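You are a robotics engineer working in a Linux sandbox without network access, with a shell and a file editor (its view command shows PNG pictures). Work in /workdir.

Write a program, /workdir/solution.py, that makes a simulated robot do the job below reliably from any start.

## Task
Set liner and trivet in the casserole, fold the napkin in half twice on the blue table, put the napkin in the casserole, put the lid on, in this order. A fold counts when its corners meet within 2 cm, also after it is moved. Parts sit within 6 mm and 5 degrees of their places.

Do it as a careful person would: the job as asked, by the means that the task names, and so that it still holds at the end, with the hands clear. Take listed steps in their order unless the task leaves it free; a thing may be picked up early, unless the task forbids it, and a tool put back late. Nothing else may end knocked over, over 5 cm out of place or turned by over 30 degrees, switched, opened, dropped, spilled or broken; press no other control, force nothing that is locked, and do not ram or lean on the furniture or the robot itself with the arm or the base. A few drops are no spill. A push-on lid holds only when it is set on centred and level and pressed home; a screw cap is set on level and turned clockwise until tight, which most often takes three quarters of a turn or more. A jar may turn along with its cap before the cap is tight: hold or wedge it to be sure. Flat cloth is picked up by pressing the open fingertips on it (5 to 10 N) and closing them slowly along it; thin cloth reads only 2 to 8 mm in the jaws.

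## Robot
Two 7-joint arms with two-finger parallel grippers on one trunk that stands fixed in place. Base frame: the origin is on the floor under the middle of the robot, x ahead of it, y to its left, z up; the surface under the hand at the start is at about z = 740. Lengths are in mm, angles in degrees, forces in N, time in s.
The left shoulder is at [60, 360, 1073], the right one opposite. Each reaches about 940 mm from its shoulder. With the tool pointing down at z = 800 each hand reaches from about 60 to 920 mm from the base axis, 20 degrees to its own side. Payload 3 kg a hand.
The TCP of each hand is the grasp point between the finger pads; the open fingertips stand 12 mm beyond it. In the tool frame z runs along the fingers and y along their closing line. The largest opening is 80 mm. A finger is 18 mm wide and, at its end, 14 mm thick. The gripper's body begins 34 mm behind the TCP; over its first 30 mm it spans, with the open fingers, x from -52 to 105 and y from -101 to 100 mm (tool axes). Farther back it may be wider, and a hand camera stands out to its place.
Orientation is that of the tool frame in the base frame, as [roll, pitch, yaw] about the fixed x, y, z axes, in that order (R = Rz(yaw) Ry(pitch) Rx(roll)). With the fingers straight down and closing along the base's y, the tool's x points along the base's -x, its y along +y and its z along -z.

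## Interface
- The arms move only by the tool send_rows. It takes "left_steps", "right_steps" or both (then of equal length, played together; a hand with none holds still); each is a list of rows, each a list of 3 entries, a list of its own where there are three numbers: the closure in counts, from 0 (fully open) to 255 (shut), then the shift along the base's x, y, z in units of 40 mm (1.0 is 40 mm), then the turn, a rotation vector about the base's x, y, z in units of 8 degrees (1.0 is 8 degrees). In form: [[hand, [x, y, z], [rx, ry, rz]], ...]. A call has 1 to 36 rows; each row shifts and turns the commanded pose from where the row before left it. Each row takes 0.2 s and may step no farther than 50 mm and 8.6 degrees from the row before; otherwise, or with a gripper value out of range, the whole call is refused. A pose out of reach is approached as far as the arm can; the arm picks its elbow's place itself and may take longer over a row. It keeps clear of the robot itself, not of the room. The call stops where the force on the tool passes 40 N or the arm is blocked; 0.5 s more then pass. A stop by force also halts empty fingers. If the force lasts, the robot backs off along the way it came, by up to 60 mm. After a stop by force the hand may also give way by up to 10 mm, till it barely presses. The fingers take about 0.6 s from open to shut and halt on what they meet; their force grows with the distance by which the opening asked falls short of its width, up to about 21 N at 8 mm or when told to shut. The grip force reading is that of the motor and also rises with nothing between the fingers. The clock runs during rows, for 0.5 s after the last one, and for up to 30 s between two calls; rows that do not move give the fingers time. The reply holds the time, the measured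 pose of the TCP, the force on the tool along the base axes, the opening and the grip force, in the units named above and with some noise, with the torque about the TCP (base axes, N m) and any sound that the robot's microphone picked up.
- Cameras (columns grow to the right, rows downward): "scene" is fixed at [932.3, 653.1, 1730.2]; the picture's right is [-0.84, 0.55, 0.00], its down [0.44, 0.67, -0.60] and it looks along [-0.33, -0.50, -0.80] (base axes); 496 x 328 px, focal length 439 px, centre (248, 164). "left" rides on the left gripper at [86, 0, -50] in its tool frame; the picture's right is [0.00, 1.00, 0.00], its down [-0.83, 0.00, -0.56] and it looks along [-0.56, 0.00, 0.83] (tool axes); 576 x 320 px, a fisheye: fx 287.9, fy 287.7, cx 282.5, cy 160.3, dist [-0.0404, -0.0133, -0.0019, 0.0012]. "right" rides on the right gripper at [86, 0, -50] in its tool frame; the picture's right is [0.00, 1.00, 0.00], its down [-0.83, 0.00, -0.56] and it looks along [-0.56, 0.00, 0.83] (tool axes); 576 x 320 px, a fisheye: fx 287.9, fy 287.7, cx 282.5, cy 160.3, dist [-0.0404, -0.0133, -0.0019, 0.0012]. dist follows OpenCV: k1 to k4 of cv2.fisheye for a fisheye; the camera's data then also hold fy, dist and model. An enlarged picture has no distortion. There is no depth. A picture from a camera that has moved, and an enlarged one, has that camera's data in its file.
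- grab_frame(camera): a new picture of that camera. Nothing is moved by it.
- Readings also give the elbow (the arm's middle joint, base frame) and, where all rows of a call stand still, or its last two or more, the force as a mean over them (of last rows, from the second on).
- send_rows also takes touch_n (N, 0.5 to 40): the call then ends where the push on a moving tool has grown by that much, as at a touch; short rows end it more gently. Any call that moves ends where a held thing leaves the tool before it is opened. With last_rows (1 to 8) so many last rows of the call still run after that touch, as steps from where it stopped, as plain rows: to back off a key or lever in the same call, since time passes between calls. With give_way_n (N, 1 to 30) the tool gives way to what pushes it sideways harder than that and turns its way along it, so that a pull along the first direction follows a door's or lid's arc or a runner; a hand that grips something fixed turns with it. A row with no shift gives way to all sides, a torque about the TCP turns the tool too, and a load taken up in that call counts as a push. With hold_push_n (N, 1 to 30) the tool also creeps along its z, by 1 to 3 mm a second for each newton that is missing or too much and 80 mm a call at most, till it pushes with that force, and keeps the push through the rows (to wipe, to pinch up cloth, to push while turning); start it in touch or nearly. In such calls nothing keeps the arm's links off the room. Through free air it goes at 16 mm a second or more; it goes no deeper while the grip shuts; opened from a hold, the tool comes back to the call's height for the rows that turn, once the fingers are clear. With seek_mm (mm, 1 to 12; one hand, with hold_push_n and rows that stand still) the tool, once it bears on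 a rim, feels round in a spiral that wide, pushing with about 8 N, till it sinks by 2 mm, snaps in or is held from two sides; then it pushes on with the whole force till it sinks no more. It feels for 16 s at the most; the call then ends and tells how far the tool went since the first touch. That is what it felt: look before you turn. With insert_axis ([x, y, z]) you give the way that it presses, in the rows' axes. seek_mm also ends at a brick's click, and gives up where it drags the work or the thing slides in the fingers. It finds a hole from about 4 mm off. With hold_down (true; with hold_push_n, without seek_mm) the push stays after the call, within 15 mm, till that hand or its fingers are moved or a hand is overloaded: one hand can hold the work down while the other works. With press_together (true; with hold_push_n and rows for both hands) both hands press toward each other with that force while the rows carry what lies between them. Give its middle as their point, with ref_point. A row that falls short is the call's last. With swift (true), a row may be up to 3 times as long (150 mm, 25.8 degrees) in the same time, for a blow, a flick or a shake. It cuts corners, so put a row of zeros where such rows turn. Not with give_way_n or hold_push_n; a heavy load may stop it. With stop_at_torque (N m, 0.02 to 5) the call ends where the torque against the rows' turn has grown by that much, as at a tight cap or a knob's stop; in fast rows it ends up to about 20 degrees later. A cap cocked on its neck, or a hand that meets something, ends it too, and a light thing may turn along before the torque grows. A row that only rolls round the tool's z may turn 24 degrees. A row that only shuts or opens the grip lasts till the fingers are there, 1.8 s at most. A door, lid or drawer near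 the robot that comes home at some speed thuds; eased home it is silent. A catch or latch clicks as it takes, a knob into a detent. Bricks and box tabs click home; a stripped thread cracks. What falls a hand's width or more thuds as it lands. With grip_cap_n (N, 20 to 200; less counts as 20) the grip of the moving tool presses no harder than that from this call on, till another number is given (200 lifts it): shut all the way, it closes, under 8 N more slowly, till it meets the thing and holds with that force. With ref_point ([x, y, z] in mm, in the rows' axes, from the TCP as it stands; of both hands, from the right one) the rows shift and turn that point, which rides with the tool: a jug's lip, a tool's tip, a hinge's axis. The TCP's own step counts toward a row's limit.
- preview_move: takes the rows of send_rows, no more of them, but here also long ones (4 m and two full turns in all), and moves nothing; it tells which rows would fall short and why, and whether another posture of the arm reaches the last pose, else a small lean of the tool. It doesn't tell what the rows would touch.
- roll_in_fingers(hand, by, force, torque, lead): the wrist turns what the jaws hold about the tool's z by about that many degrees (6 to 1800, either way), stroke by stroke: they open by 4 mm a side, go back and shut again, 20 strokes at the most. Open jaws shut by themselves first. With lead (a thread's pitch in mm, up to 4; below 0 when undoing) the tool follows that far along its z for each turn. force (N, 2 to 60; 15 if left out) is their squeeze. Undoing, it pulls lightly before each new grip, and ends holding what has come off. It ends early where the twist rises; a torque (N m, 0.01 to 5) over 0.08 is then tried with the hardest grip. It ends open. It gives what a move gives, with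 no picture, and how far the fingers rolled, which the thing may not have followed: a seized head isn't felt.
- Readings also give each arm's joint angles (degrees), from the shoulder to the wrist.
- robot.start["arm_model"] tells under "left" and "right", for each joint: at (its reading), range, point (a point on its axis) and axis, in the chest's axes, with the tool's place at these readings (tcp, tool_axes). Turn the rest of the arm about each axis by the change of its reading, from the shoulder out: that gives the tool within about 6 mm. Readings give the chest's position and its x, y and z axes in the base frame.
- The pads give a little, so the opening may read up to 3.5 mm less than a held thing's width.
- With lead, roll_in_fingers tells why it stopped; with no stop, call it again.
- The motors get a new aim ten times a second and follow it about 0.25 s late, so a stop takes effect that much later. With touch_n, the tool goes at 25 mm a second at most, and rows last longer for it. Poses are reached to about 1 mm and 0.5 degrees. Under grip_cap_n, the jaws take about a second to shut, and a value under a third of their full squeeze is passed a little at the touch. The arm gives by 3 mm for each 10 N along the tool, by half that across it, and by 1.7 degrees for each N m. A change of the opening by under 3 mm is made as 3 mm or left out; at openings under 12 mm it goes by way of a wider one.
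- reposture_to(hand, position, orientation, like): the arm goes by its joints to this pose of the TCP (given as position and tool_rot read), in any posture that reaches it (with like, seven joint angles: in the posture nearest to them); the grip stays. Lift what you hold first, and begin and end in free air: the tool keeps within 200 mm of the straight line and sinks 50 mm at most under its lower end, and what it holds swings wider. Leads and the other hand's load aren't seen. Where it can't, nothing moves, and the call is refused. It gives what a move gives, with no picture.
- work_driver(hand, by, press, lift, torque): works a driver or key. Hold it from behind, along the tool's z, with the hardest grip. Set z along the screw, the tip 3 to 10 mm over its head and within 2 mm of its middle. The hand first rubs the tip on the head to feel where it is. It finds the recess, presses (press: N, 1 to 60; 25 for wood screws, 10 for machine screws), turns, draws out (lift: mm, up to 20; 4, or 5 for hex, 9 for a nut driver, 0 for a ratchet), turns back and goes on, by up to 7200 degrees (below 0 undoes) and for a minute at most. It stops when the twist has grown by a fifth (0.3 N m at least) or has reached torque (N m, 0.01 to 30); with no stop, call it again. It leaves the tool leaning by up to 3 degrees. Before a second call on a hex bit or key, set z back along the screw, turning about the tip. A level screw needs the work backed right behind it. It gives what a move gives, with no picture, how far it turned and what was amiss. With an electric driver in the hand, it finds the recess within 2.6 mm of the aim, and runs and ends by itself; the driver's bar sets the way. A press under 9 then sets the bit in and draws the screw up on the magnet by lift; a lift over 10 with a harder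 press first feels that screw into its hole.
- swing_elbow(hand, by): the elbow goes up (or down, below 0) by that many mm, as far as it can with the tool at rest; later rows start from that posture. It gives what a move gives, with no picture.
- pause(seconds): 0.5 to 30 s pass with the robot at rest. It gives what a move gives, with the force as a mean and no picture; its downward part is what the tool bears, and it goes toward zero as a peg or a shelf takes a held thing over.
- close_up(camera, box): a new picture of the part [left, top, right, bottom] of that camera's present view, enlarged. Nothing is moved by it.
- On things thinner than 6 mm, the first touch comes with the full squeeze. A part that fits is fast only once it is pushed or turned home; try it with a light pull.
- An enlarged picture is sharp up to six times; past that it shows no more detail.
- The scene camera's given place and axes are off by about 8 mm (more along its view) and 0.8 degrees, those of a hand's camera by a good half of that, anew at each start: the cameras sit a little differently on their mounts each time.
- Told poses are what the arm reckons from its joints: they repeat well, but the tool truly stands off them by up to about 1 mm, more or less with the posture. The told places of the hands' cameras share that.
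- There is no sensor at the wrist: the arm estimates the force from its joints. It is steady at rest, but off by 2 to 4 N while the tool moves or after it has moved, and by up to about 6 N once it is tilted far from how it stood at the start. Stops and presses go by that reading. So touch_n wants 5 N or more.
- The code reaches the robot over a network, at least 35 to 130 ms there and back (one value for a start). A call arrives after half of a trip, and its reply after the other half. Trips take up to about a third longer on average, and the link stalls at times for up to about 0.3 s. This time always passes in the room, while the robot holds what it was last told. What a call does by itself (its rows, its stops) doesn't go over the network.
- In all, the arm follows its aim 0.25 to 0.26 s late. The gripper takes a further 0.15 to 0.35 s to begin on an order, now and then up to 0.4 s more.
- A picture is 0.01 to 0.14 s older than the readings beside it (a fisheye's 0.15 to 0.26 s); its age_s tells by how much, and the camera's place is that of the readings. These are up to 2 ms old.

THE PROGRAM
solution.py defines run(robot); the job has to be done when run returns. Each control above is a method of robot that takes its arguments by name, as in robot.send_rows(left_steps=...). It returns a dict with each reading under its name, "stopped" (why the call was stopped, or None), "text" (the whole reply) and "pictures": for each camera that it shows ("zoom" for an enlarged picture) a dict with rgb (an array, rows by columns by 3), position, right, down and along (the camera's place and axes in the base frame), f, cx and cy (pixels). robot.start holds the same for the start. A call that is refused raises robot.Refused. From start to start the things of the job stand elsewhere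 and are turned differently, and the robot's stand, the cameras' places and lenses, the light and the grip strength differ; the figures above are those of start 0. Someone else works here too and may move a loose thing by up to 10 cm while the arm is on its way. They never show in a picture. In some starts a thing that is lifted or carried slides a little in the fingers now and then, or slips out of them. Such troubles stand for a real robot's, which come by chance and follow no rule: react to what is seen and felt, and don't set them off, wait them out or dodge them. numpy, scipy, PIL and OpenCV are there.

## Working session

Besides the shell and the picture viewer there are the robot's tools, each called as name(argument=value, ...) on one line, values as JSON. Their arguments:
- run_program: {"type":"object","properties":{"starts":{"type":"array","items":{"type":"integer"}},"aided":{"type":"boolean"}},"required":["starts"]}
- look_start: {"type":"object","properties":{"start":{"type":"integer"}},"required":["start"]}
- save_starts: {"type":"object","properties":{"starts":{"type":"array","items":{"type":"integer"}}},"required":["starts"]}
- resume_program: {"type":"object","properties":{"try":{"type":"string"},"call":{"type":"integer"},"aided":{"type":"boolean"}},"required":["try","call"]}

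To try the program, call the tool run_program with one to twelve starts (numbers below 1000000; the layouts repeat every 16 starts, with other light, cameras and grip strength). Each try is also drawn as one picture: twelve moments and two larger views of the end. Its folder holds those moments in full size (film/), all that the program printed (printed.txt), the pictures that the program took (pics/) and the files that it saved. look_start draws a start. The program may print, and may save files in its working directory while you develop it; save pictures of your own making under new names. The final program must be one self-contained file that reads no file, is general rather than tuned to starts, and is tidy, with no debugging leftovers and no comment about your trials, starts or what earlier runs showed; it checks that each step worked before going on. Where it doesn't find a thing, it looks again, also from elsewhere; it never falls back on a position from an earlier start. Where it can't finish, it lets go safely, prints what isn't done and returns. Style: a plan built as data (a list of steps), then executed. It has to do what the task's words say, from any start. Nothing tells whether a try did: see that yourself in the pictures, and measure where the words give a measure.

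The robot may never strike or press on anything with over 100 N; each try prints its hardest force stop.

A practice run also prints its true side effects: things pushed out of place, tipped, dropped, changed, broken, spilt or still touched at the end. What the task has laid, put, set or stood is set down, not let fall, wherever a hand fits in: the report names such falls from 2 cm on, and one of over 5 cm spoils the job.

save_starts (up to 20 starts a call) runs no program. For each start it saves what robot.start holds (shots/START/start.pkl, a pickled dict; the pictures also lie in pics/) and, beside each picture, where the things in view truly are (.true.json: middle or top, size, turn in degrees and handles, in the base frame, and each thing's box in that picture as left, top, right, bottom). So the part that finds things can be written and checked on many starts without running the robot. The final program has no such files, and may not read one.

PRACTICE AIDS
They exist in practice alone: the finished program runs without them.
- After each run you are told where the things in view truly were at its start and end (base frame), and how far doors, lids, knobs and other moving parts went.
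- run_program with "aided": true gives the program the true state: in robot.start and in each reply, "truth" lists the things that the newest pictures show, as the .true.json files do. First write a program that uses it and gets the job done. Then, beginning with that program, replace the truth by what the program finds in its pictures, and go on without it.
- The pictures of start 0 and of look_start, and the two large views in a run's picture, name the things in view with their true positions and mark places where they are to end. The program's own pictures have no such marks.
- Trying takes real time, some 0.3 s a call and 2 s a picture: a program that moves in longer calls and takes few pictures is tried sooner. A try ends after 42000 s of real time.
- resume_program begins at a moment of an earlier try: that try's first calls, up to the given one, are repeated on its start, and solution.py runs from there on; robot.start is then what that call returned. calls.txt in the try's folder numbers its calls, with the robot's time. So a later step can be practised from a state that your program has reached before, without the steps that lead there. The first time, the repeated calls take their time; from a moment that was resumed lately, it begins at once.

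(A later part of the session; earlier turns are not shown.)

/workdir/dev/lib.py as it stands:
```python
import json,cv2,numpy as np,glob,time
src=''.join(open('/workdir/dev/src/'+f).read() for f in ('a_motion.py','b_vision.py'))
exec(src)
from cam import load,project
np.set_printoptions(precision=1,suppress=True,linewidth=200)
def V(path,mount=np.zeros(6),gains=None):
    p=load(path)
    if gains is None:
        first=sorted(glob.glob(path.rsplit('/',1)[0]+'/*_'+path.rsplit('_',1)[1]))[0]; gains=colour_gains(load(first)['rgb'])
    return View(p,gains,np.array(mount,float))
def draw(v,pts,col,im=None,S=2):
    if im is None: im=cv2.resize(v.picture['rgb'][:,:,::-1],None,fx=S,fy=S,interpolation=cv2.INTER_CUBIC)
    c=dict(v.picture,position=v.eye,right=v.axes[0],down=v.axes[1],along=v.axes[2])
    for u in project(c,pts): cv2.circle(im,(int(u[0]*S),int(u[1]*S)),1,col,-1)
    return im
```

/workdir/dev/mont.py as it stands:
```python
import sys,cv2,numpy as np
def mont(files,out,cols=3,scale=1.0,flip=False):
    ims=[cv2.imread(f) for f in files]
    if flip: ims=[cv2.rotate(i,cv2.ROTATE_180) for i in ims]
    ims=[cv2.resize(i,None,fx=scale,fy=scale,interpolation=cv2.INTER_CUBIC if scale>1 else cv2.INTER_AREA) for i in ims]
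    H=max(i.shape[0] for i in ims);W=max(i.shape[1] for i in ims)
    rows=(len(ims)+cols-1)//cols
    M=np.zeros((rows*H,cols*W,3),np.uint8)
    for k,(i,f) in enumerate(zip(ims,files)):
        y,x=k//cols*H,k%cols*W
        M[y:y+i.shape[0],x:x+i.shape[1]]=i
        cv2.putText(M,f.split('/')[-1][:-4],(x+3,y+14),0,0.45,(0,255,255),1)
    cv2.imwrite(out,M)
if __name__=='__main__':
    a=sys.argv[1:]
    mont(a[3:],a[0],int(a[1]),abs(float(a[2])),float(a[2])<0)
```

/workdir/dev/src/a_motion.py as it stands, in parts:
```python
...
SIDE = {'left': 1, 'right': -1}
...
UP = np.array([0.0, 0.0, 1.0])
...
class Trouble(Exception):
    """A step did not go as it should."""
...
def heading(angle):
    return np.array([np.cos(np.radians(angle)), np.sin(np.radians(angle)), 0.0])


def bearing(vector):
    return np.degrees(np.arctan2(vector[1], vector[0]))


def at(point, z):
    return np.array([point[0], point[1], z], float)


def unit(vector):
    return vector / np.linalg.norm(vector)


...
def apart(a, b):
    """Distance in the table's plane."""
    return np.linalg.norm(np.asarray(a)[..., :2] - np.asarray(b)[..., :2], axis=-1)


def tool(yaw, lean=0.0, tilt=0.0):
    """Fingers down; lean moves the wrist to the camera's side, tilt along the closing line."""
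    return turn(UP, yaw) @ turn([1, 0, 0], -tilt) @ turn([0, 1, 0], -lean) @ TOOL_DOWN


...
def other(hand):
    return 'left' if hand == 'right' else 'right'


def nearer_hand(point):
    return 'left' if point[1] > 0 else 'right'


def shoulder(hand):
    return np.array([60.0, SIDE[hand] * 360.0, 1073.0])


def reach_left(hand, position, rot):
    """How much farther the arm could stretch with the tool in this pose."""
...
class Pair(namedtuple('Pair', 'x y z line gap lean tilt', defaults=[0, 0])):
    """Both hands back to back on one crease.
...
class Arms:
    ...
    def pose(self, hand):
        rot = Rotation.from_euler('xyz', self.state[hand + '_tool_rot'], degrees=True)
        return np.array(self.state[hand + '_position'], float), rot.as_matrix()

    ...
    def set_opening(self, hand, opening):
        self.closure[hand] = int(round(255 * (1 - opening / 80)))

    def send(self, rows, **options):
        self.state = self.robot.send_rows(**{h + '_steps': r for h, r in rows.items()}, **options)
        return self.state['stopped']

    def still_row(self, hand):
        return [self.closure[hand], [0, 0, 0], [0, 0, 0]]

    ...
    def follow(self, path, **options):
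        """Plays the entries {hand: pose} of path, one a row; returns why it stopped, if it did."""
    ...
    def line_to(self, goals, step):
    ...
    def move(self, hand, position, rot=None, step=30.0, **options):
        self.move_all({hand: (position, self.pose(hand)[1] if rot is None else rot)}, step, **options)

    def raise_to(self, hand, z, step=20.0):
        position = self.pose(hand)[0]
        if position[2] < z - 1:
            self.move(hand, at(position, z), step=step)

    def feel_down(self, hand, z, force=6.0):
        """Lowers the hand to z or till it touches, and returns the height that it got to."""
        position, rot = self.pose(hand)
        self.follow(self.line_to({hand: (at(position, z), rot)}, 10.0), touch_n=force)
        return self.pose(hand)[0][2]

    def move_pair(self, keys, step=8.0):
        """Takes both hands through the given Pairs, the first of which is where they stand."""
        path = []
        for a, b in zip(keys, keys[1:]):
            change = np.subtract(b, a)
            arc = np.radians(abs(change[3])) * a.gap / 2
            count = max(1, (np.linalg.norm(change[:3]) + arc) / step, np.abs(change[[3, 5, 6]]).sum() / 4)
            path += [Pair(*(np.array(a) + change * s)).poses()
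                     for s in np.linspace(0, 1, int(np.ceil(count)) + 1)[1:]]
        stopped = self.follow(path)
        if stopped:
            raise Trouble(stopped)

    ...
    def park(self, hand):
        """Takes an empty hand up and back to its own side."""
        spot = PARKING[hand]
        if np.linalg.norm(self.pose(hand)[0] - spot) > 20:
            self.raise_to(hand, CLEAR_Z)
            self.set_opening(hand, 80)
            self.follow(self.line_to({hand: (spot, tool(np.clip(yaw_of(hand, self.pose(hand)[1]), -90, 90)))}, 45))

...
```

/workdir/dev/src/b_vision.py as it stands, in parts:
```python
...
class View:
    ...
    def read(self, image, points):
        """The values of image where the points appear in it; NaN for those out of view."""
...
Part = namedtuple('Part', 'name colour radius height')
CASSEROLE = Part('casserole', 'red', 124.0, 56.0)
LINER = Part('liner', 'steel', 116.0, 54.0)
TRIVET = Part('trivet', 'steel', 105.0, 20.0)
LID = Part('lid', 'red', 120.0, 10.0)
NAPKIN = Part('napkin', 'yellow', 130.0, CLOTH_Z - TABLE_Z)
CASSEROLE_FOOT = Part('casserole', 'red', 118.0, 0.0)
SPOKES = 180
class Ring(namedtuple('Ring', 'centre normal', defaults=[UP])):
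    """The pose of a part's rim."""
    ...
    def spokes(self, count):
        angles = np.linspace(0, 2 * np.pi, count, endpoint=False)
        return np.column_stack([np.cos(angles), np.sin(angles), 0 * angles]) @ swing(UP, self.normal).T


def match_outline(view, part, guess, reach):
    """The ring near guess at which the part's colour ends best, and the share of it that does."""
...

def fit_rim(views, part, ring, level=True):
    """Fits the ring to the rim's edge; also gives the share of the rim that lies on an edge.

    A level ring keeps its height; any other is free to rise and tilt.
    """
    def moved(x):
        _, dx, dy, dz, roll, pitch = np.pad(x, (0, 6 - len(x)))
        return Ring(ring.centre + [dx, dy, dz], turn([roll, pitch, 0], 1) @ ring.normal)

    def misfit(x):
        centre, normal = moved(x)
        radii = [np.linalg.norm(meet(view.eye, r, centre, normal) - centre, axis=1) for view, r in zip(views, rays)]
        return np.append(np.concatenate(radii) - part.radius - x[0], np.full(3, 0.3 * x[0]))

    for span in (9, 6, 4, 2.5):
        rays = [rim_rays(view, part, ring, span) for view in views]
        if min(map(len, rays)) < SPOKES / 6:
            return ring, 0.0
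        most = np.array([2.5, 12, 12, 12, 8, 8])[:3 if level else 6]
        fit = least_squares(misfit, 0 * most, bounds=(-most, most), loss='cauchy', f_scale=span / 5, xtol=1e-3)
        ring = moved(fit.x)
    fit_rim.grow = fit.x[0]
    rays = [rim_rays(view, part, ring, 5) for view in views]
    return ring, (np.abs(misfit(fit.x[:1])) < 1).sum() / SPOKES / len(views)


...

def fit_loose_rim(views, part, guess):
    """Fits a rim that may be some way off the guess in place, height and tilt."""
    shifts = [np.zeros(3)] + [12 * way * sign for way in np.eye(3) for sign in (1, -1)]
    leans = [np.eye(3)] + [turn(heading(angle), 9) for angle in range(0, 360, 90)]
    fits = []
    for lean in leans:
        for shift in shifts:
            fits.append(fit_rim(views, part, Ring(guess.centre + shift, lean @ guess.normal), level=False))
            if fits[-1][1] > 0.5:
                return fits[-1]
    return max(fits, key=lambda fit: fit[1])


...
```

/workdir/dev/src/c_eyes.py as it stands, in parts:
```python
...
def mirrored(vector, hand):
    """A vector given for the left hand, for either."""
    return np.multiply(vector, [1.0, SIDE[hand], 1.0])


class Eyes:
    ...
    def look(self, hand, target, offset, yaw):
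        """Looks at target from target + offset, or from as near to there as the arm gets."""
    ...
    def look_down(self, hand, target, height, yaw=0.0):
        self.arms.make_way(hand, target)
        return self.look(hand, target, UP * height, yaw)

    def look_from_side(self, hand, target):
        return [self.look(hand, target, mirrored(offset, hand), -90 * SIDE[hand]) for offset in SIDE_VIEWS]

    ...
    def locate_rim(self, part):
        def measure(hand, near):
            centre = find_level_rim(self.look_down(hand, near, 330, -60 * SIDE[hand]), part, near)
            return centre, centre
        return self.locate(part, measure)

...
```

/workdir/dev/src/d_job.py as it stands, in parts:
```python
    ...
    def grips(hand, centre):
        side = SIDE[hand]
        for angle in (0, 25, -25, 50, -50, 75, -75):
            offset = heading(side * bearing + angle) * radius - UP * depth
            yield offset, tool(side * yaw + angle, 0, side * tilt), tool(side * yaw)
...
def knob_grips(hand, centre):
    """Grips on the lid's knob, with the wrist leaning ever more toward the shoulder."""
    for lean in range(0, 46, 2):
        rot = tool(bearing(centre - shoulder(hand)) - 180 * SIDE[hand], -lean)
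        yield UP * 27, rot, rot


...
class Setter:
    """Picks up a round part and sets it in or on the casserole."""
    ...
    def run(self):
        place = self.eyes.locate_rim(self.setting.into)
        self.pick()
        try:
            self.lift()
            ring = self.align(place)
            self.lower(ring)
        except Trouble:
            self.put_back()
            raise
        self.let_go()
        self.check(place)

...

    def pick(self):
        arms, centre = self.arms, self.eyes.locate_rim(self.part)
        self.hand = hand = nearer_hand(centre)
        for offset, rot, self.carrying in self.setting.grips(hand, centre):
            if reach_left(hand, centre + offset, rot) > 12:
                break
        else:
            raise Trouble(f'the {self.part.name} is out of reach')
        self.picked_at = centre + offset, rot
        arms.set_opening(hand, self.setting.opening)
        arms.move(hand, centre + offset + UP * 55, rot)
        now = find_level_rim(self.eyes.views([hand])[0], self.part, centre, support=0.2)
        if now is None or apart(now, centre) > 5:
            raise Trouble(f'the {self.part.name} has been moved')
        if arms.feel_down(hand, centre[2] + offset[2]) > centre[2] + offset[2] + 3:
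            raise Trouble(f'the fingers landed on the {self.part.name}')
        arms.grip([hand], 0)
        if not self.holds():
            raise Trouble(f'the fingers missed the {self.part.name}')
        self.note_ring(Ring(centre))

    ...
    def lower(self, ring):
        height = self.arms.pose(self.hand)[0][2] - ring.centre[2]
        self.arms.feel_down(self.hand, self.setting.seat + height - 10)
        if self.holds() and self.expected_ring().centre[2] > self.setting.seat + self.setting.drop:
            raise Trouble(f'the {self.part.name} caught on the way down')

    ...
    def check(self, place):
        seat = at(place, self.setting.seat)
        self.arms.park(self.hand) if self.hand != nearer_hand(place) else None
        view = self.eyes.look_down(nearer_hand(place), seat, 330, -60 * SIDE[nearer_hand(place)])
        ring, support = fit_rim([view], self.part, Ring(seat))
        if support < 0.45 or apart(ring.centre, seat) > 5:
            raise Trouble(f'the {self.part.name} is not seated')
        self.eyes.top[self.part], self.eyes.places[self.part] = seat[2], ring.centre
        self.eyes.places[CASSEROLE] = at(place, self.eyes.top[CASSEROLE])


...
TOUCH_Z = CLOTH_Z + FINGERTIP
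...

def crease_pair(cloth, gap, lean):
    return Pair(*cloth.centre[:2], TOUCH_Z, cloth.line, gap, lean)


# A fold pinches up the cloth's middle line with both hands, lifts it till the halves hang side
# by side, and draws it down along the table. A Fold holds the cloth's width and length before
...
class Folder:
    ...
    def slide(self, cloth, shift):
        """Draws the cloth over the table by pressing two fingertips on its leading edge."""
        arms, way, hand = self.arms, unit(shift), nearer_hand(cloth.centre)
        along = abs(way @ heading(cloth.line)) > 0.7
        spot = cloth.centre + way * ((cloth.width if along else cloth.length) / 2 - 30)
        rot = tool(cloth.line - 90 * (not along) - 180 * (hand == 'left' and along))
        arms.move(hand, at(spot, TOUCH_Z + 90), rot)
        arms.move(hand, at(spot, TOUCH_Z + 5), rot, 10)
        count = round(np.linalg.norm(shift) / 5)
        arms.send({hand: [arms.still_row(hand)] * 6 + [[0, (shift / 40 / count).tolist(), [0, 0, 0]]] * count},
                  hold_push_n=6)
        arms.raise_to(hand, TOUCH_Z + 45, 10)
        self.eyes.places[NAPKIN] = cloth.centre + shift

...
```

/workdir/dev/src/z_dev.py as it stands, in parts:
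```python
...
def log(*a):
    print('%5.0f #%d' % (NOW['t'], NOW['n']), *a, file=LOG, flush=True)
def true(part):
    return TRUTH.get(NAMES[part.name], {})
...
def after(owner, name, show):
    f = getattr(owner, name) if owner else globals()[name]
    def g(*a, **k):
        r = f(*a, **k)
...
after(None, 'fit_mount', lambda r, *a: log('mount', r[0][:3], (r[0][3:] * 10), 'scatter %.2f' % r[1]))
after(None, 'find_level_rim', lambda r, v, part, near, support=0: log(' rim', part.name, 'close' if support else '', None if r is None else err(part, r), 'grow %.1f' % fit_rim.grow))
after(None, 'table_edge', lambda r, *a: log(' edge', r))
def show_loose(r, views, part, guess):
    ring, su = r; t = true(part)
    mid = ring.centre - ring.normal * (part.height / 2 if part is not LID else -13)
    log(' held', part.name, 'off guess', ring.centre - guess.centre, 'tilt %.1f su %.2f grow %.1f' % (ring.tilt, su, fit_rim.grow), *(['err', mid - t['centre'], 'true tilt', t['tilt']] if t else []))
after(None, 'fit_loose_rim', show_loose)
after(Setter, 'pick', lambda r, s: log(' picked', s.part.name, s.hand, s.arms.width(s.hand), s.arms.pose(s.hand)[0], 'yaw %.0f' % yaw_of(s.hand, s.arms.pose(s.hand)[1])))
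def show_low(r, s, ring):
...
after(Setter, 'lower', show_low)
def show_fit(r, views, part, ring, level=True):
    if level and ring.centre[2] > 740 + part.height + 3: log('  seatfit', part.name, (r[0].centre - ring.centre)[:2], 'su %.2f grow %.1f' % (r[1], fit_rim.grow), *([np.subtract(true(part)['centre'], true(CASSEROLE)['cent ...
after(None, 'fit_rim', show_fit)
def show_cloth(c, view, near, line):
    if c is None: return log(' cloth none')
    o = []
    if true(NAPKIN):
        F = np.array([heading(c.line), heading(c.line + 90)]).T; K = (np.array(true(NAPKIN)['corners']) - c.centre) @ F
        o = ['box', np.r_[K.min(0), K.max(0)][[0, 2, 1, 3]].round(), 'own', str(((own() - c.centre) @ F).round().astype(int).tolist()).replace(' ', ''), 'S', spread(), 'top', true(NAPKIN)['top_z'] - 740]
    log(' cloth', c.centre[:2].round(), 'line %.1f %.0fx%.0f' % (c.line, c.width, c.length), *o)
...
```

```bash
cd /workdir/dev/src; python3 - <<'E'
import re
def sub(f,a,b):
    s=open(f).read(); assert s.count(a)==1,(f,a,s.count(a)); open(f,'w').write(s.replace(a,b))
sub('a_motion.py','''    def feel_down(self, hand, z, force=6.0):
        """Lowers the hand to z or till it touches, and returns the height that it got to."""
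        position, rot = self.pose(hand)
        self.follow(self.line_to({hand: (at(position, z), rot)}, 10.0), touch_n=force)
        return self.pose(hand)[0][2]
''','''    def feel_down(self, hand, z, step=4.0):
        """Lowers the hand to z; tells whether it touched something on the way."""
        position, rot = self.pose(hand)
        return bool(self.follow(self.line_to({hand: (at(position, z), rot)}, step), touch_n=6))
''')
sub('b_vision.py','def fit_rim(views, part, ring, level=True):','def fit_rim(views, part, ring, level=True, spans=(9, 6, 4, 2.5)):')
sub('b_vision.py','for span in (9, 6, 4, 2.5):','for span in spans:')
sub('b_vision.py','    fit_rim.grow = fit.x[0]\n','')
sub('b_vision.py','''def fit_loose_rim(''','''def fit_seated_rim(view, part, seat):
    """Fits a level rim close to its seat, keeping clear of the other rims around it."""
    starts = [seat] + [seat + 2.5 * heading(angle) for angle in range(0, 360, 60)]
    return max((fit_rim([view], part, Ring(start), spans=(3, 2.5)) for start in starts), key=lambda fit: fit[1])


def fit_loose_rim(''')
sub('d_job.py','''        if arms.feel_down(hand, centre[2] + offset[2]) > centre[2] + offset[2] + 3:
''','''        arms.feel_down(hand, centre[2] + offset[2])
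        if arms.pose(hand)[0][2] > centre[2] + offset[2] + 3:
''')
sub('d_job.py','''        height = self.arms.pose(self.hand)[0][2] - ring.centre[2]
        self.arms.feel_down(self.hand, self.setting.seat + height - 10)
''','''        seated = self.setting.seat + self.arms.pose(self.hand)[0][2] - ring.centre[2]
        if not self.arms.feel_down(self.hand, seated + self.setting.drop):
            self.arms.feel_down(self.hand, seated - 10, 1.5)
''')
sub('d_job.py','''        self.arms.park(self.hand) if self.hand != nearer_hand(place) else None
        view = self.eyes.look_down(nearer_hand(place), seat, 330, -60 * SIDE[nearer_hand(place)])
        ring, support = fit_rim([view], self.part, Ring(seat))
''','''        view = self.eyes.look_down(nearer_hand(place), seat, 330, -60 * SIDE[nearer_hand(place)])
        ring, support = fit_seated_rim(view, self.part, seat)
''')
sub('d_job.py','''def crease_pair(cloth, gap, lean):
    return Pair(*cloth.centre[:2], TOUCH_Z, cloth.line, gap, lean)


''','')
sub('d_job.py','''    for lean in range(0, 46, 2):
        rot''','''    for lean in range(20, 42, 2):
        rot''')
sub('d_job.py','''        arms, centre = self.arms, self.eyes.locate_rim(self.part)
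        self.hand = hand = nearer_hand(centre)
        for offset, rot, self.carrying in self.setting.grips(hand, centre):
            if reach_left(hand, centre + offset, rot) > 12:
                break
        else:
            raise Trouble(f'the {self.part.name} is out of reach')
        self.picked_at''','''        arms, hand = self.arms, self.hand
        self.picked_at''')
sub('d_job.py','''    def pick(self):
''','''    def within_reach(self):
        """The part's place and the first grip on it that the nearer hand can get to."""
        for _ in range(3):
            centre = self.eyes.locate_rim(self.part)
            self.hand = nearer_hand(centre)
            for grip in self.setting.grips(self.hand, centre):
                if reach_left(self.hand, centre + grip[0], grip[1]) > 12:
                    return centre, *grip
            self.draw_near(centre)
        raise Trouble(f'the {self.part.name} is out of reach')

    def draw_near(self, centre):
        """Slides the part toward the shoulder, with the fingertips pressed on its near side."""
        arms, hand = self.arms, self.hand
        home = bearing(shoulder(hand) - centre)
        ways = [50 * heading(home + angle) for angle in (0, 20, -20, 40, -40, 60, -60)]
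        shift = max(ways, key=lambda way: min(apart(centre + way, self.eyes.places[CASSEROLE]), 265))
        spot = centre + unit(shift) * (self.part.radius - 35)
        rot = tool(home + 180 - 180 * SIDE[hand], -20)
        arms.set_opening(hand, 30)
        arms.move(hand, spot + UP * 70, rot)
        if arms.feel_down(hand, centre[2] + 5, 2.5):
            arms.drag(hand, shift, 9)
        arms.raise_to(hand, centre[2] + 70, 10)
        self.eyes.places[self.part] = centre + shift

    def pick(self, centre, offset, rot, carrying):
        self.carrying = carrying
''')
sub('d_job.py','        self.pick()\n','        self.pick(*self.within_reach())\n')
sub('d_job.py','''        count = round(np.linalg.norm(shift) / 5)
        arms.send({hand: [arms.still_row(hand)] * 6 + [[0, (shift / 40 / count).tolist(), [0, 0, 0]]] * count},
                  hold_push_n=6)
''','''        arms.drag(hand, shift, 6)
''')
sub('a_motion.py','''    def move_pair(''','''    def drag(self, hand, shift, push):
        """Presses the fingertips on what is right under them and shifts them sideways."""
        count = round(np.linalg.norm(shift) / 5)
        row = [self.closure[hand], (shift / 40 / count).tolist(), [0, 0, 0]]
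        self.send({hand: [self.still_row(hand)] * 6 + [row] * count}, hold_push_n=push)

    def move_pair(''')
s=open('z_dev.py').read()
s=s.replace(", 'grow %.1f' % fit_rim.grow","").replace("'tilt %.1f su %.2f grow %.1f' % (ring.tilt, su, fit_rim.grow)","'tilt %.1f su %.2f' % (ring.tilt, su)")
s=s.replace("after(Setter, 'pick', lambda r, s:","after(Setter, 'pick', lambda r, s, *a:")
a=s.index('def show_fit'); b=s.index('def show_cloth')
s=s[:a]+'''def show_fit(r, view, part, seat):
    log('  seatfit', part.name, (r[0].centre - seat)[:2], 'su %.2f' % r[1], *([np.subtract(true(part)['centre'], true(CASSEROLE)['centre']), true(part)['tilt']] if true(part) else []))
after(None, 'fit_seated_rim', show_fit)
after(Setter, 'draw_near', lambda r, s, c: log(' drew', c, s.arms.pose(s.hand)[0]))
'''+s[b:]
open('z_dev.py','w').write(s)
E
cat > ../build.sh <<'E'
#!/bin/bash
cd /workdir/dev/src
cat a_motion.py b_vision.py c_eyes.py d_job.py > /workdir/solution.py
if [ "$1" = dev ]; then cat z_dev.py $2 >> /workdir/solution.py; fi
python3 -m pyflakes /workdir/solution.py 2>/dev/null | head; python3 -c "import ast;ast.parse(open('/workdir/solution.py').read())"; wc -l /workdir/solution.py
E
cat > y_lid.py <<'E'
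PLAN = [s for s in PLAN if 'napkin' not in s.title]
_flr = find_level_rim
def find_level_rim(view, part, near, support=0.45):
    r = _flr(view, part, near, support)
    return near if part is LID and support < 0.3 else r
_fl = fit_loose_rim
def fit_loose_rim(views, part, guess):
    r = _fl(views, part, guess)
    return (guess, 1.0) if part is LID else r
_lg = Setter.let_go
def let_go(s):
    log(' force', s.arms.state[s.hand + '_contact_force'], s.arms.pose(s.hand)[0]); _lg(s)
    if s.part is LID:
        c = s.eyes.places[CASSEROLE]; s.arms.park(s.hand); s.eyes.look_from_side(other(s.hand), c); s.eyes.look(other(s.hand), c, mirrored((0, 330, 70), other(s.hand)), -90 * SIDE[other(s.hand)]); s.arms.park(other(s.hand))
Setter.let_go = let_go
E
../build.sh dev y_lid.py; cd /workdir; python3 -c "import solution" ; rm -f log.txt
```

```text
1151 /workdir/solution.py
```

run_program(starts=[4,5,6,9,10], aided=true)

```text
start 4: the program ran to its end; ended at 290 s after 192 calls; force stops 0; side effects: none; picture: runs/028_start4/film.png
truly, at the start (base frame, mm): casserole middle [492.0, -195.0, 768.0], turned -94.0 degrees; steel liner middle [550.0, -504.0, 767.0], turned 64.0 degrees; steel trivet middle [501.0, 406.0, 750.0], turned -61.0 degrees; napkin middle [520.0, 88.0, 741.0], its own corners [[384.0, 208.0, 741.0], [405.0, -50.0, 743.0], [656.0, -33.0, 743.0], [642.0, 225.0, 742.0]], 100% lying open; blue table top [700.0, -50.0, 740.0], turned -90.0 degrees; casserole top [492.0, -195.0, 756.0], turned -94.0 degrees; casserole lid middle [867.0, 42.0, 763.0], turned 65.0 degrees
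truly, at the end (base frame, mm): casserole middle [492.0, -194.0, 768.0], turned -94.0 degrees; napkin middle [520.0, 88.0, 741.0], its own corners [[384.0, 208.0, 741.0], [405.0, -50.0, 743.0], [656.0, -33.0, 743.0], [642.0, 225.0, 742.0]], 100% lying open; blue table top [700.0, -50.0, 740.0], turned -90.0 degrees; casserole lid middle [492.0, -193.0, 817.0], turned 65.0 degrees
set the trivet in the liner: stopped in row 4 (left hand): the held thing left the tool; the commanded pose is now the measured one
Done.

start 5: the program ran to its end; ended at 253 s after 170 calls; force stops 0; side effects: none; picture: runs/028_start5/film.png
truly, at the start (base frame, mm): casserole middle [504.0, -244.0, 768.0], turned 90.0 degrees; steel liner middle [544.0, -521.0, 767.0], turned -10.0 degrees; steel trivet middle [439.0, 422.0, 750.0], turned -20.0 degrees; napkin middle [520.0, 88.0, 741.0], its own corners [[384.0, 208.0, 741.0], [405.0, -50.0, 743.0], [656.0, -33.0, 743.0], [642.0, 225.0, 742.0]], 100% lying open; blue table top [700.0, -50.0, 740.0], turned -90.0 degrees; casserole top [504.0, -244.0, 756.0], turned 90.0 degrees; casserole lid middle [821.0, 22.0, 763.0], turned -107.0 degrees
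truly, at the end (base frame, mm): casserole middle [504.0, -243.0, 768.0], turned 90.0 degrees; steel liner middle [504.0, -241.0, 775.0], turned -7.0 degrees; steel trivet middle [504.0, -242.0, 762.0], turned -22.0 degrees; napkin middle [520.0, 88.0, 741.0], its own corners [[384.0, 208.0, 741.0], [405.0, -50.0, 743.0], [656.0, -33.0, 743.0], [642.0, 225.0, 742.0]], 100% lying open; blue table top [700.0, -50.0, 740.0], turned -90.0 degrees; casserole lid middle [504.0, -241.0, 817.0], turned -106.0 degrees
Done.

start 6: the program ran to its end; ended at 321 s after 206 calls; force stops 0; side effects: none; picture: runs/028_start6/film.png
truly, at the start (base frame, mm): casserole middle [582.0, -172.0, 768.0], turned -90.0 degrees; steel liner middle [608.0, -474.0, 767.0], turned -161.0 degrees; steel trivet middle [627.0, 426.0, 750.0], turned 124.0 degrees; napkin middle [520.0, 138.0, 741.0], its own corners [[384.0, 258.0, 741.0], [405.0, 0.0, 743.0], [656.0, 17.0, 743.0], [642.0, 275.0, 742.0]], 100% lying open; blue table top [700.0, 0.0, 740.0], turned -90.0 degrees; casserole top [582.0, -172.0, 756.0], turned -90.0 degrees; casserole lid middle [879.0, 20.0, 763.0], turned -102.0 degrees
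truly, at the end (base frame, mm): casserole middle [582.0, -170.0, 768.0], turned -90.0 degrees; steel liner middle [581.0, -168.0, 775.0], turned -157.0 degrees; steel trivet middle [581.0, -170.0, 762.0], turned 127.0 degrees; napkin middle [520.0, 138.0, 741.0], its own corners [[384.0, 258.0, 741.0], [405.0, 0.0, 743.0], [656.0, 17.0, 743.0], [642.0, 275.0, 742.0]], 100% lying open; casserole lid middle [581.0, -166.0, 817.0], turned -101.0 degrees
set the trivet in the liner: stopped in row 9 (left hand): the held thing left the tool; the commanded pose is now the measured one
Done.

start 9: the program ran to its end; ended at 303 s after 195 calls; force stops 0; side effects: none; picture: runs/028_start9/film.png
truly, at the start (base frame, mm): casserole middle [550.0, -176.0, 768.0], turned 177.0 degrees; steel liner middle [523.0, -487.0, 767.0], turned -179.0 degrees; steel trivet middle [671.0, 473.0, 750.0], turned 165.0 degrees; napkin middle [570.0, 138.0, 741.0], its own corners [[434.0, 258.0, 741.0], [455.0, 0.0, 743.0], [706.0, 17.0, 743.0], [692.0, 275.0, 742.0]], 100% lying open; blue table top [750.0, 0.0, 740.0], turned -90.0 degrees; casserole top [550.0, -176.0, 756.0], turned 177.0 degrees; casserole lid middle [912.0, -101.0, 763.0], turned 67.0 degrees
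truly, at the end (base frame, mm): casserole middle [550.0, -176.0, 768.0], turned 177.0 degrees; steel liner middle [551.0, -176.0, 775.0], turned -177.0 degrees; napkin middle [570.0, 138.0, 741.0], its own corners [[434.0, 258.0, 741.0], [455.0, 0.0, 743.0], [706.0, 17.0, 743.0], [692.0, 275.0, 742.0]], 100% lying open; blue table top [750.0, 0.0, 740.0], turned -90.0 degrees; casserole lid middle [551.0, -176.0, 817.0], turned 68.0 degrees
Done.

start 10: the program ran to its end; ended at 283 s after 185 calls; force stops 0; side effects: none; picture: runs/028_start10/film.png
truly, at the start (base frame, mm): casserole middle [542.0, -234.0, 768.0], turned -91.0 degrees; steel liner middle [536.0, -524.0, 767.0], turned 17.0 degrees; steel trivet middle [589.0, 376.0, 750.0], turned 124.0 degrees; napkin middle [559.0, 81.0, 741.0], its own corners [[430.0, 209.0, 741.0], [436.0, -50.0, 742.0], [688.0, -47.0, 743.0], [688.0, 211.0, 742.0]], 100% lying open; blue table top [750.0, -50.0, 740.0], turned -90.0 degrees; casserole top [542.0, -234.0, 756.0], turned -91.0 degrees; casserole lid middle [897.0, -172.0, 763.0], turned 137.0 degrees
truly, at the end (base frame, mm): casserole middle [541.0, -234.0, 768.0], turned -91.0 degrees; steel liner middle [542.0, -233.0, 775.0], turned 19.0 degrees; napkin middle [559.0, 81.0, 741.0], its own corners [[430.0, 209.0, 741.0], [436.0, -50.0, 742.0], [688.0, -47.0, 743.0], [688.0, 211.0, 742.0]], 100% lying open; blue table top [750.0, -50.0, 740.0], turned -90.0 degrees; casserole lid middle [541.0, -232.0, 817.0], turned 137.0 degrees
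Done.
```

```bash
cd /workdir; for s in 4 5 6 9 10; do echo "=== $s"; grep -E 'lid|seatfit|lowered|force|drew|STOP|SHORT|SOUND|None|survey' runs/028_start$s/log.txt | tr -s ' '| cut -c1-150; done; ls runs/028_start6/pics/*.png | wc -l
```

```text
=== 4
 24 #17 survey casserole [ 0. -13.] liner [4. 2.] trivet [ 3. -8.] lid [1. 6.] napkin [ 2.9 -11.8]
 118 #86 lowered liner above seat 16.2 [-1. 0. 24.] 0
 118 #86 force [2.3, -1.5, -1.2] [ 382.9 -200.7 807.9]
 130 #93 seatfit liner [0.8 0.3] su 0.96 [1. 0. 7.] 0
 149 #106 STOP stopped in row 4 (left hand): the held thing left the tool; the commanded pose is now the measured one [499.7, 507.4, 826.6] [520.4, -1
 203 #141 lowered trivet above seat 22.4 [ 1. -1. 17.] 12
 203 #141 force [0.8, -0.1, 2.2] [495.8 -96.4 814.2]
 215 #148 seatfit trivet [0.2 2.4] su 0.88 [ 1. 2. -6.] 0
 215 #148 == put the lid on
 224 #155 rim lid close [ 0.7 -0.5]
 231 #158 rim lid close [-1.3 0.3]
 237 #160 picked lid left 37.6 [867.5 41.9 778. ] yaw -201
 254 #169 held lid off guess [-1.6 0.2 0.3] tilt 0.3 su 0.60 err [-0.8 0.1 -0.1] true tilt 1
 260 #174 lowered lid above seat -2.0 [ 0. 1. 49.] 0
 260 #174 force [-0.8, 0.9, -0.5] [ 492.6 -193.9 832. ]
 287 #191 seatfit lid [-0.9 -0.9] su 1.02 [ 0. 1. 49.] 0
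=== 5
 10 #9 survey casserole [-4. -2.] liner [-6. 1.] trivet [ 7. -4.] lid [ 7. -2.] napkin [8.5 2.4]
 107 #79 lowered liner above seat 17.3 [-2. -1. 24.] 0
 107 #79 force [0.1, 1.5, 0.3] [ 393.3 -248.7 808.4]
 119 #86 seatfit liner [0.4 0.1] su 1.02 [1. 0. 7.] 0
 172 #119 lowered trivet above seat 17.1 [ 1. 0. 12.] 10
 172 #119 force [0.0, 1.2, 5.3] [ 507.2 -143.9 815.4]
 184 #126 seatfit trivet [-0.1 2.7] su 0.89 [ 0. 1. -6.] 0
 184 #126 == put the lid on
 193 #133 rim lid close [1.3 0.2]
 199 #136 rim lid close [-0.9 1. ]
 205 #138 picked lid left 37.8 [823.7 22.2 777.2] yaw -204
 219 #147 held lid off guess [-0.3 -0.6 1.1] tilt 1.0 su 0.54 err [-0.2 -1.8 1.8] true tilt 0
 226 #152 lowered lid above seat -1.9 [ 0. 2. 49.] 0
 226 #152 force [0.1, 1.3, 5.4] [ 505.7 -242.1 831.3]
 250 #169 seatfit lid [-0. -0.4] su 1.02 [ 0. 2. 49.] 0
=== 6
 9 #9 survey casserole [2. 0.] liner [ 0. -6.] trivet [-1. 18.] lid [5. 8.] napkin [5.7 6. ]
 108 #78 lowered liner above seat 14.9 [-1. -1. 21.] 0
 108 #78 force [0.5, -1.1, -1.5] [ 471.4 -177.8 808.5]
 120 #85 seatfit liner [-0.6 0.3] su 0.91 [-1. 0. 7.] 0
 126 #91 rim trivet close None
 129 #94 survey trivet [1. 0.]
 147 #104 STOP stopped in row 9 (left hand): the held thing left the tool; the commanded pose is now the measured one [626.0, 528.7, 885.0] [608.5, -1
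 212 #146 lowered trivet above seat 16.5 [-1. -1. 12.] 10
 212 #146 force [-0.5, -1.3, 0.1] [577.8 -72.9 815.2]
 224 #153 seatfit trivet [-0.1 2. ] su 0.80 [ 0. 0. -6.] 0
 224 #153 == put the lid on
 235 #160 rim lid close [1. 0.1]
 252 #165 drew [880. 20.1 750. ] [761.7 70.5 820. ]
 259 #169 rim lid close [0.5 0.6]
 266 #172 rim lid close [-1.3 0.9]
 272 #174 picked lid left 37.4 [838.7 38.8 777.3] yaw -203
 286 #183 held lid off guess [-1.1 2.1 1.3] tilt 0.9 su 0.58 err [-1. -0.3 1.5] true tilt 1
 292 #188 lowered lid above seat -1.7 [-1. 4. 50.] 0
 292 #188 force [-1.3, -1.2, -1.4] [ 581.8 -165.7 831.6]
 318 #205 seatfit lid [-0.2 1.6] su 1.00 [-1. 4. 49.] 0
=== 9
 50 #33 survey casserole [4. 2.] liner [ 3. -1.] trivet [1. 5.] lid [6. 1.] napkin [ 5.9 -4.1]
 136 #95 lowered liner above seat 16.0 [ 0. 0. 25.] 0
 136 #95 force [1.1, -1.9, -2.3] [ 440.6 -178.1 808.8]
 147 #102 seatfit liner [1.3 0. ] su 0.96 [1. 0. 7.] 0
 198 #135 lowered trivet above seat 25.1 [ 2. -1. 18.] 11
 198 #135 force [-0.4, -0.5, 2.6] [552.6 -78. 814. ]
 211 #142 seatfit trivet [-0. 1.7] su 0.87 [ 2. 2. -6.] 0
 211 #142 == put the lid on
 216 #148 rim lid close [2.4 1.1]
 233 #153 drew [914.4 -99.9 750. ] [ 789.1 -137. 819.3]
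 241 #157 rim lid close [1.8 2. ]
 247 #160 rim lid close [-1.5 0.3]
 252 #162 picked lid right 37.8 [ 872. -113.2 777.5] yaw 197
 268 #171 held lid off guess [-1. -0. 0.1] tilt 1.3 su 0.62 err [-0.5 1.3 0.3] true tilt 0
 274 #176 lowered lid above seat -2.5 [ 1. 0. 49.] 0
 274 #176 force [1.4, -0.4, -2.3] [ 552.4 -175.1 831. ]
 300 #194 seatfit lid [-0.7 -0.3] su 1.02 [ 1. 0. 49.] 0
=== 10
 46 #33 survey casserole [ 8. -8.] liner [ 4. -12.] trivet [5. 8.] lid [11. -8.] napkin [ 5.1 -0.8]
 138 #95 lowered liner above seat 17.9 [-1. 0. 24.] 1
 138 #95 force [-0.7, -0.5, -2.1] [ 431.6 -236.9 808.9]
 149 #102 seatfit liner [0.5 0.2] su 0.96 [1. 0. 7.] 0
 202 #135 lowered trivet above seat 24.0 [ 0. 0. 18.] 12
 202 #135 force [0.8, 0.4, 0.6] [ 537.4 -135.9 814.3]
 214 #142 seatfit trivet [-0.7 2.3] su 0.89 [ 0. 2. -6.] 0
 214 #142 == put the lid on
 220 #148 rim lid close [ 1.3 -0.7]
 226 #151 rim lid close [-0.8 -1.8]
 232 #153 picked lid right 37.4 [ 899.4 -171.6 777.9] yaw 192
 249 #162 held lid off guess [-1.6 1.6 1.9] tilt 0.9 su 0.65 err [0.2 0.4 1.1] true tilt 0
 256 #167 lowered lid above seat -2.3 [ 0. 2. 49.] 0
 256 #167 force [-0.9, 0.0, 3.2] [ 543.9 -231.6 831.6]
 280 #184 seatfit lid [-1. 0.8] su 1.02 [ 0. 2. 49.] 0
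54
```

```bash
cd /workdir; ls runs/028_start6/pics/*.png | tail -12 | xargs -n1 basename | tr '\n' ' '; python3 dev/mont.py dev/m.png 3 0.8 $(ls runs/028_start6/pics/*.png | tail -9)
```

```text
182_right.png 185_right.png 190_left.png 200_left.png 204_left.png 213_right.png 216_right.png 221_right.png 229_right.png 232_right.png 236_right.png 240_right.png 
```

View /workdir/dev/m.png

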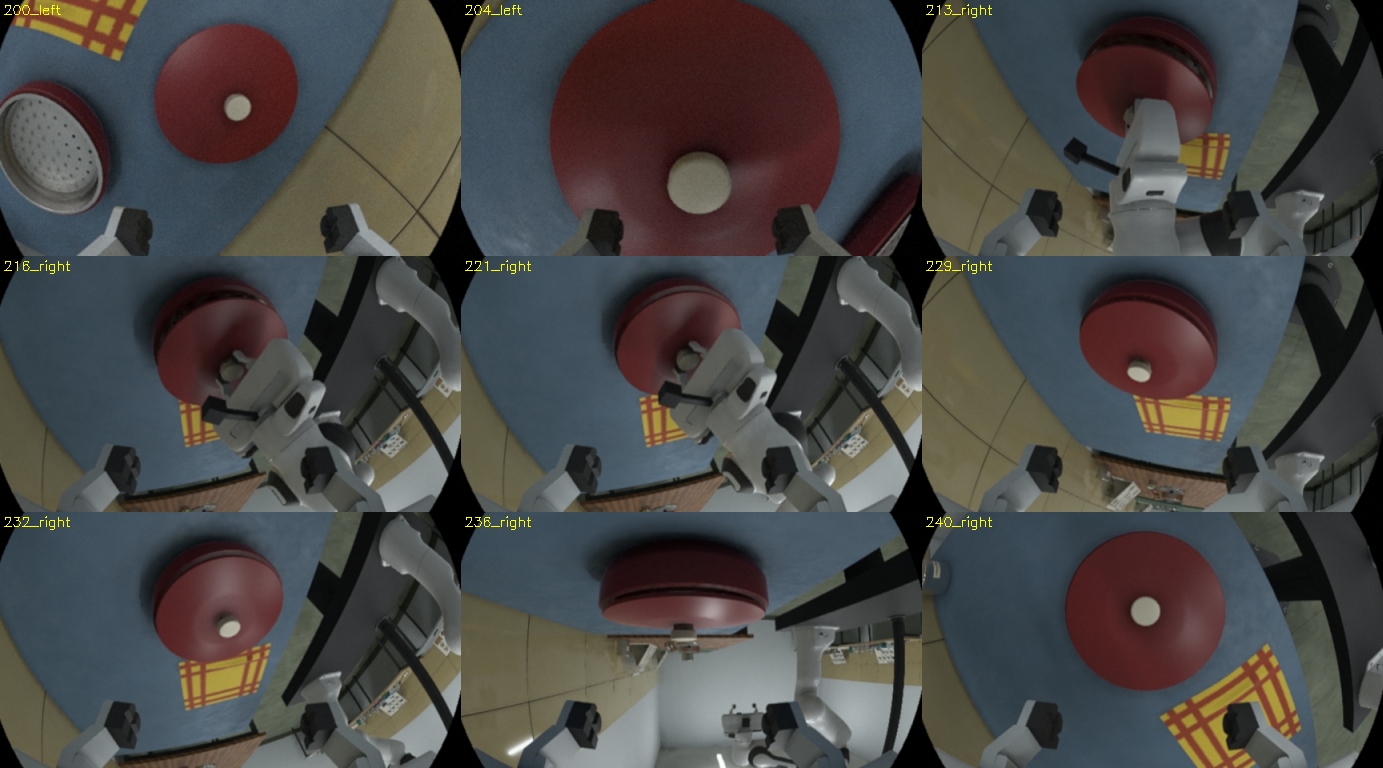

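```bash
cd /workdir; ls runs/028_start6/pics/*.png | xargs -n1 basename | tr '\n' ' ' | cut -c150-420; grep mount runs/028_start6/log.txt; cat runs/028_start6/calls.txt | sed -n 88,96p | cut -c1-100
```

```text
_left.png 036_left.png 041_right.png 044_right.png 048_right.png 052_right.png 055_right.png 059_right.png 063_right.png 066_right.png 077_left.png 080_left.png 085_left.png 089_left.png 095_left.png 104_right.png 107_right.png 110_left.png 114_left.png 117_left.png 121_
   33 #27 mount [-3.7 -4.3  6.8] [ 2.   5.5 -3.4] scatter 0.29
   58 #46 mount [ 2.   1.5 -1.9] [-0.9 -4.7 -0.2] scatter 0.31
88 122.2 s grab_frame
89 124.7 s send_rows
90 125.8 s pause
91 125.9 s grab_frame
92 128.2 s send_rows
93 129.3 s pause
94 129.4 s grab_frame
95 131.8 s send_rows
96 132.9 s pause
```

```bash
cd /workdir/dev; cat > t5.py <<'E'
from lib import *
m=np.array([-3.7,-4.3,6.8,.2,.55,-.34])
ims=[]
for n in ('110','117'):
    v=V(f'../runs/028_start6/pics/{n}_left.png',m)
    near=np.array([626.,444,760])
    ring,share=match_outline(v,TRIVET,Ring(near),130); print(ring.centre,share)
    r2,su=fit_rim([v],TRIVET,ring); print(r2.centre,su)
    im=draw(v,ring.centre+ring.spokes(60)*105,(0,0,255)); im=draw(v,r2.centre+r2.spokes(60)*105,(0,255,0),im)
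    ims.append(im[:,250:950])
cv2.imwrite('m.png',np.hstack(ims))
E
python3 t5.py
```

```text
[627.3 426.  760. ] 0.8381068833960412
[634.  422.4 760. ] 0.25555555555555554
[626.9 426.  760. ] 0.8492483568653476
[635. 424. 760.] 0.2611111111111111
```

View /workdir/dev/m.png

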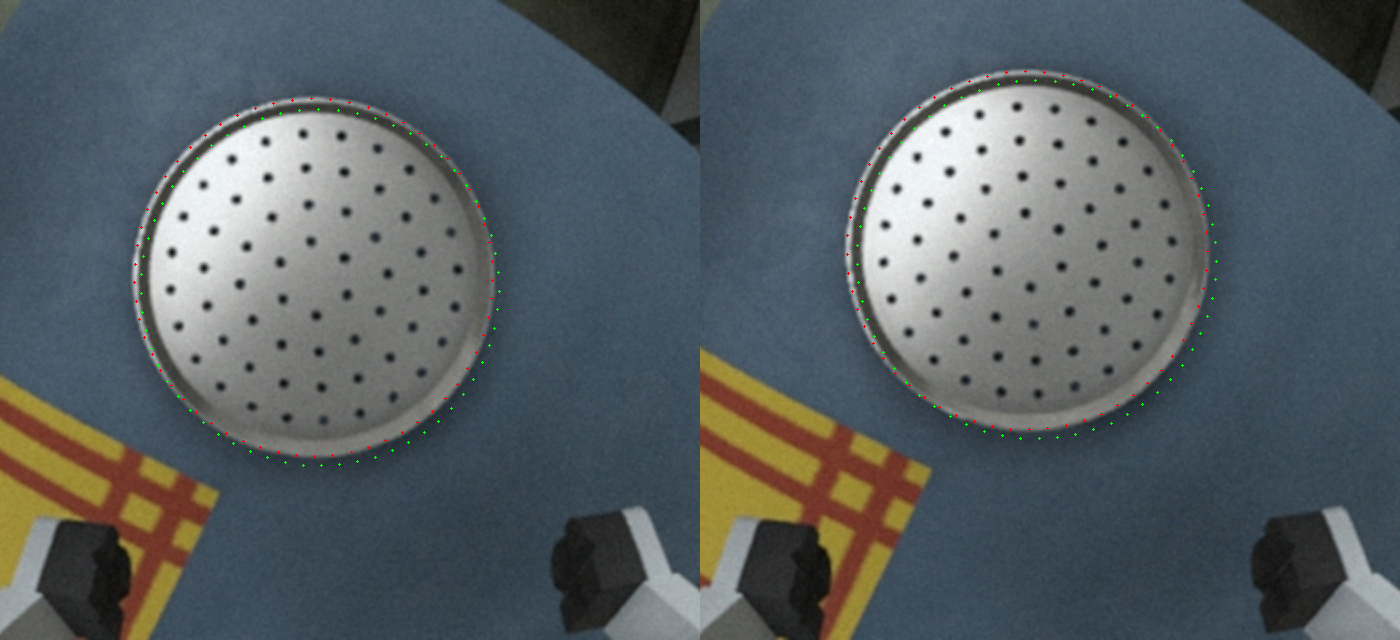

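```bash
cd /workdir; ls runs/028_start6/pics | head -8; ls runs/028_start6; cd dev/src; python3 - <<'E'
def sub(f,a,b):
    s=open(f).read(); assert s.count(a)==1,(f,a,s.count(a)); open(f,'w').write(s.replace(a,b))
s=open('b_vision.py').read()
a=s.index('def find_level_rim'); b=s.index('def fit_loose_rim')
s=s[:a]+'''def fit_level_rim(view, part, guess):
    """Fits a level rim that is within about 5 mm of the guess, keeping clear of other edges."""
    starts = [guess] + [guess + 2.5 * heading(angle) for angle in range(0, 360, 60)]
    return max((fit_rim([view], part, Ring(start), (3, 2.5)) for start in starts), key=lambda fit: fit[1])


def find_level_rim(view, part, near, support=0.45):
    """The middle of a level rim at the height of near and within 130 mm of it, or None."""
    ring, share = match_outline(view, part, Ring(near), 130)
    ring, seen = fit_level_rim(view, part, ring.centre)
    return ring.centre if share > 0.4 and seen > support else None


'''+s[b:]
open('b_vision.py','w').write(s)
sub('b_vision.py','def fit_rim(views, part, ring, level=True, spans=(9, 6, 4, 2.5)):','def fit_rim(views, part, ring, spans, level=True):')
sub('b_vision.py','''            fits.append(fit_rim(views, part, Ring(guess.centre + shift, lean @ guess.normal), level=False))
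''','''            start = Ring(guess.centre + shift, lean @ guess.normal)
            fits.append(fit_rim(views, part, start, (9, 6, 4, 2.5), level=False))
''')
sub('b_vision.py',"CASSEROLE_FOOT =","KNOB = Part('lid', 'steel', 19.5, 46.0)\nCASSEROLE_FOOT =")
E
cd ..; cat > t5.py <<'E'
from lib import *
import re,sys
TR={4:[(492,-195),(550,-504),(501,406),(867,42)],5:[(504,-244),(544,-521),(439,422),(821,22)],6:[(582,-172),(608,-474),(627,426),(879,20)],9:[(550,-176),(523,-487),(671,473),(912,-101)],10:[(542,-234),(536,-524),(589,376),(897,-172)]}
for s in TR:
    d=f'../runs/028_start{s}'
    M=[np.array([float(x) for x in re.findall(r'-?\d+\.\d*',l.split('mount')[1])[:6]])*[1,1,1,.1,.1,.1] for l in open(d+'/log.txt') if 'mount' in l]
    out=[]
    fs=sorted(glob.glob(d+'/pics/*.png'))
    for f in fs:
        h=f.split('_')[-1][:-4]
        if h=='scene': continue
        v=V(f,M[h=='right'])
        for p,c in zip((CASSEROLE,LINER,TRIVET,LID),TR[s]):
            c=at(c,740+p.height)
            if apart(v.eye,c)<(130 if v.eye[2]<1000 else 70) and v.eye[2]-c[2]<345:
                t=time.time()
                ring,share=match_outline(v,p,Ring(c+[20,10,0]),130); r,su=fit_level_rim(v,p,ring.centre)
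                out.append('%s%d(%.1f %.2f %.2f)'%(p.name[:3],v.eye[2]-c[2],apart(r.centre,c),share,su))
    r,su=fit_level_rim(v,KNOB,at(TR[s][0],840)); out.append('KNOB %s %.2f'%((r.centre-at(TR[s][0],840))[:2],su))
    print(s,*out)
E
python3 t5.py
```

```text
000_left.json
000_left.png
000_right.json
000_right.png
000_scene.json
000_scene.png
003_left.json
003_left.png
calls.txt
film
film.png
log.txt
pics
printed.txt
solution.py
4 cas327(0.0 0.92 1.02) lin327(0.5 0.83 0.92) cas333(0.4 0.72 1.02) cas333(0.5 0.71 1.02) tri329(0.9 0.85 1.02) cas333(0.5 0.71 1.02) tri329(2.1 0.83 1.02) cas303(0.4 0.65 1.02) cas333(0.3 0.63 1.02) lid173(1.4 0.81 0.64) lin68(125.0 0.35 0.00) cas337(0.6 0.95 1.02) KNOB [0.3 0.9] 1.02
5 cas327(1.4 0.97 0.66) cas334(0.8 0.95 1.02) lin334(0.3 0.84 1.02) cas340(0.8 0.64 1.02) cas340(0.8 0.62 1.02) tri339(0.9 0.70 1.01) cas311(1.6 0.54 1.02) cas340(1.4 0.54 1.02) lid165(1.2 0.71 0.74) lin76(111.3 0.37 0.00) KNOB [-0.2  3. ] 1.02
6 cas333(0.7 0.93 1.02) lin331(0.8 0.91 0.98) cas338(1.2 0.62 1.02) cas338(1.1 0.64 1.02) tri324(0.3 0.84 1.02) tri324(0.3 0.80 1.02) cas338(1.1 0.64 1.02) tri325(26.7 0.78 1.01) cas308(2.4 0.60 1.02) cas338(2.5 0.59 1.02) lid154(46.2 0.59 0.57) lin74(166.9 0.42 0.00) cas342(5.4 0.95 1.00) KNOB [-1.1  6.8] 1.02
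9 cas327(0.4 0.91 1.02) lin328(0.1 0.80 0.98) cas334(0.8 0.65 1.02) cas333(0.7 0.67 1.02) tri326(0.7 0.77 1.02) cas303(1.1 0.74 1.02) cas334(1.2 0.72 1.02) lid157(45.6 0.66 0.67) cas338(0.9 0.90 1.02) KNOB [0.8 0.3] 1.02
10 cas318(0.6 0.93 1.02) lin317(0.7 0.86 1.00) cas324(0.5 0.74 1.02) cas323(0.6 0.72 1.02) tri325(0.9 0.88 1.02) cas294(0.2 0.69 1.02) cas324(0.3 0.72 1.02) lid155(1.9 0.75 0.65) cas327(1.5 0.97 1.02) KNOB [-0.8  2. ] 1.02
```

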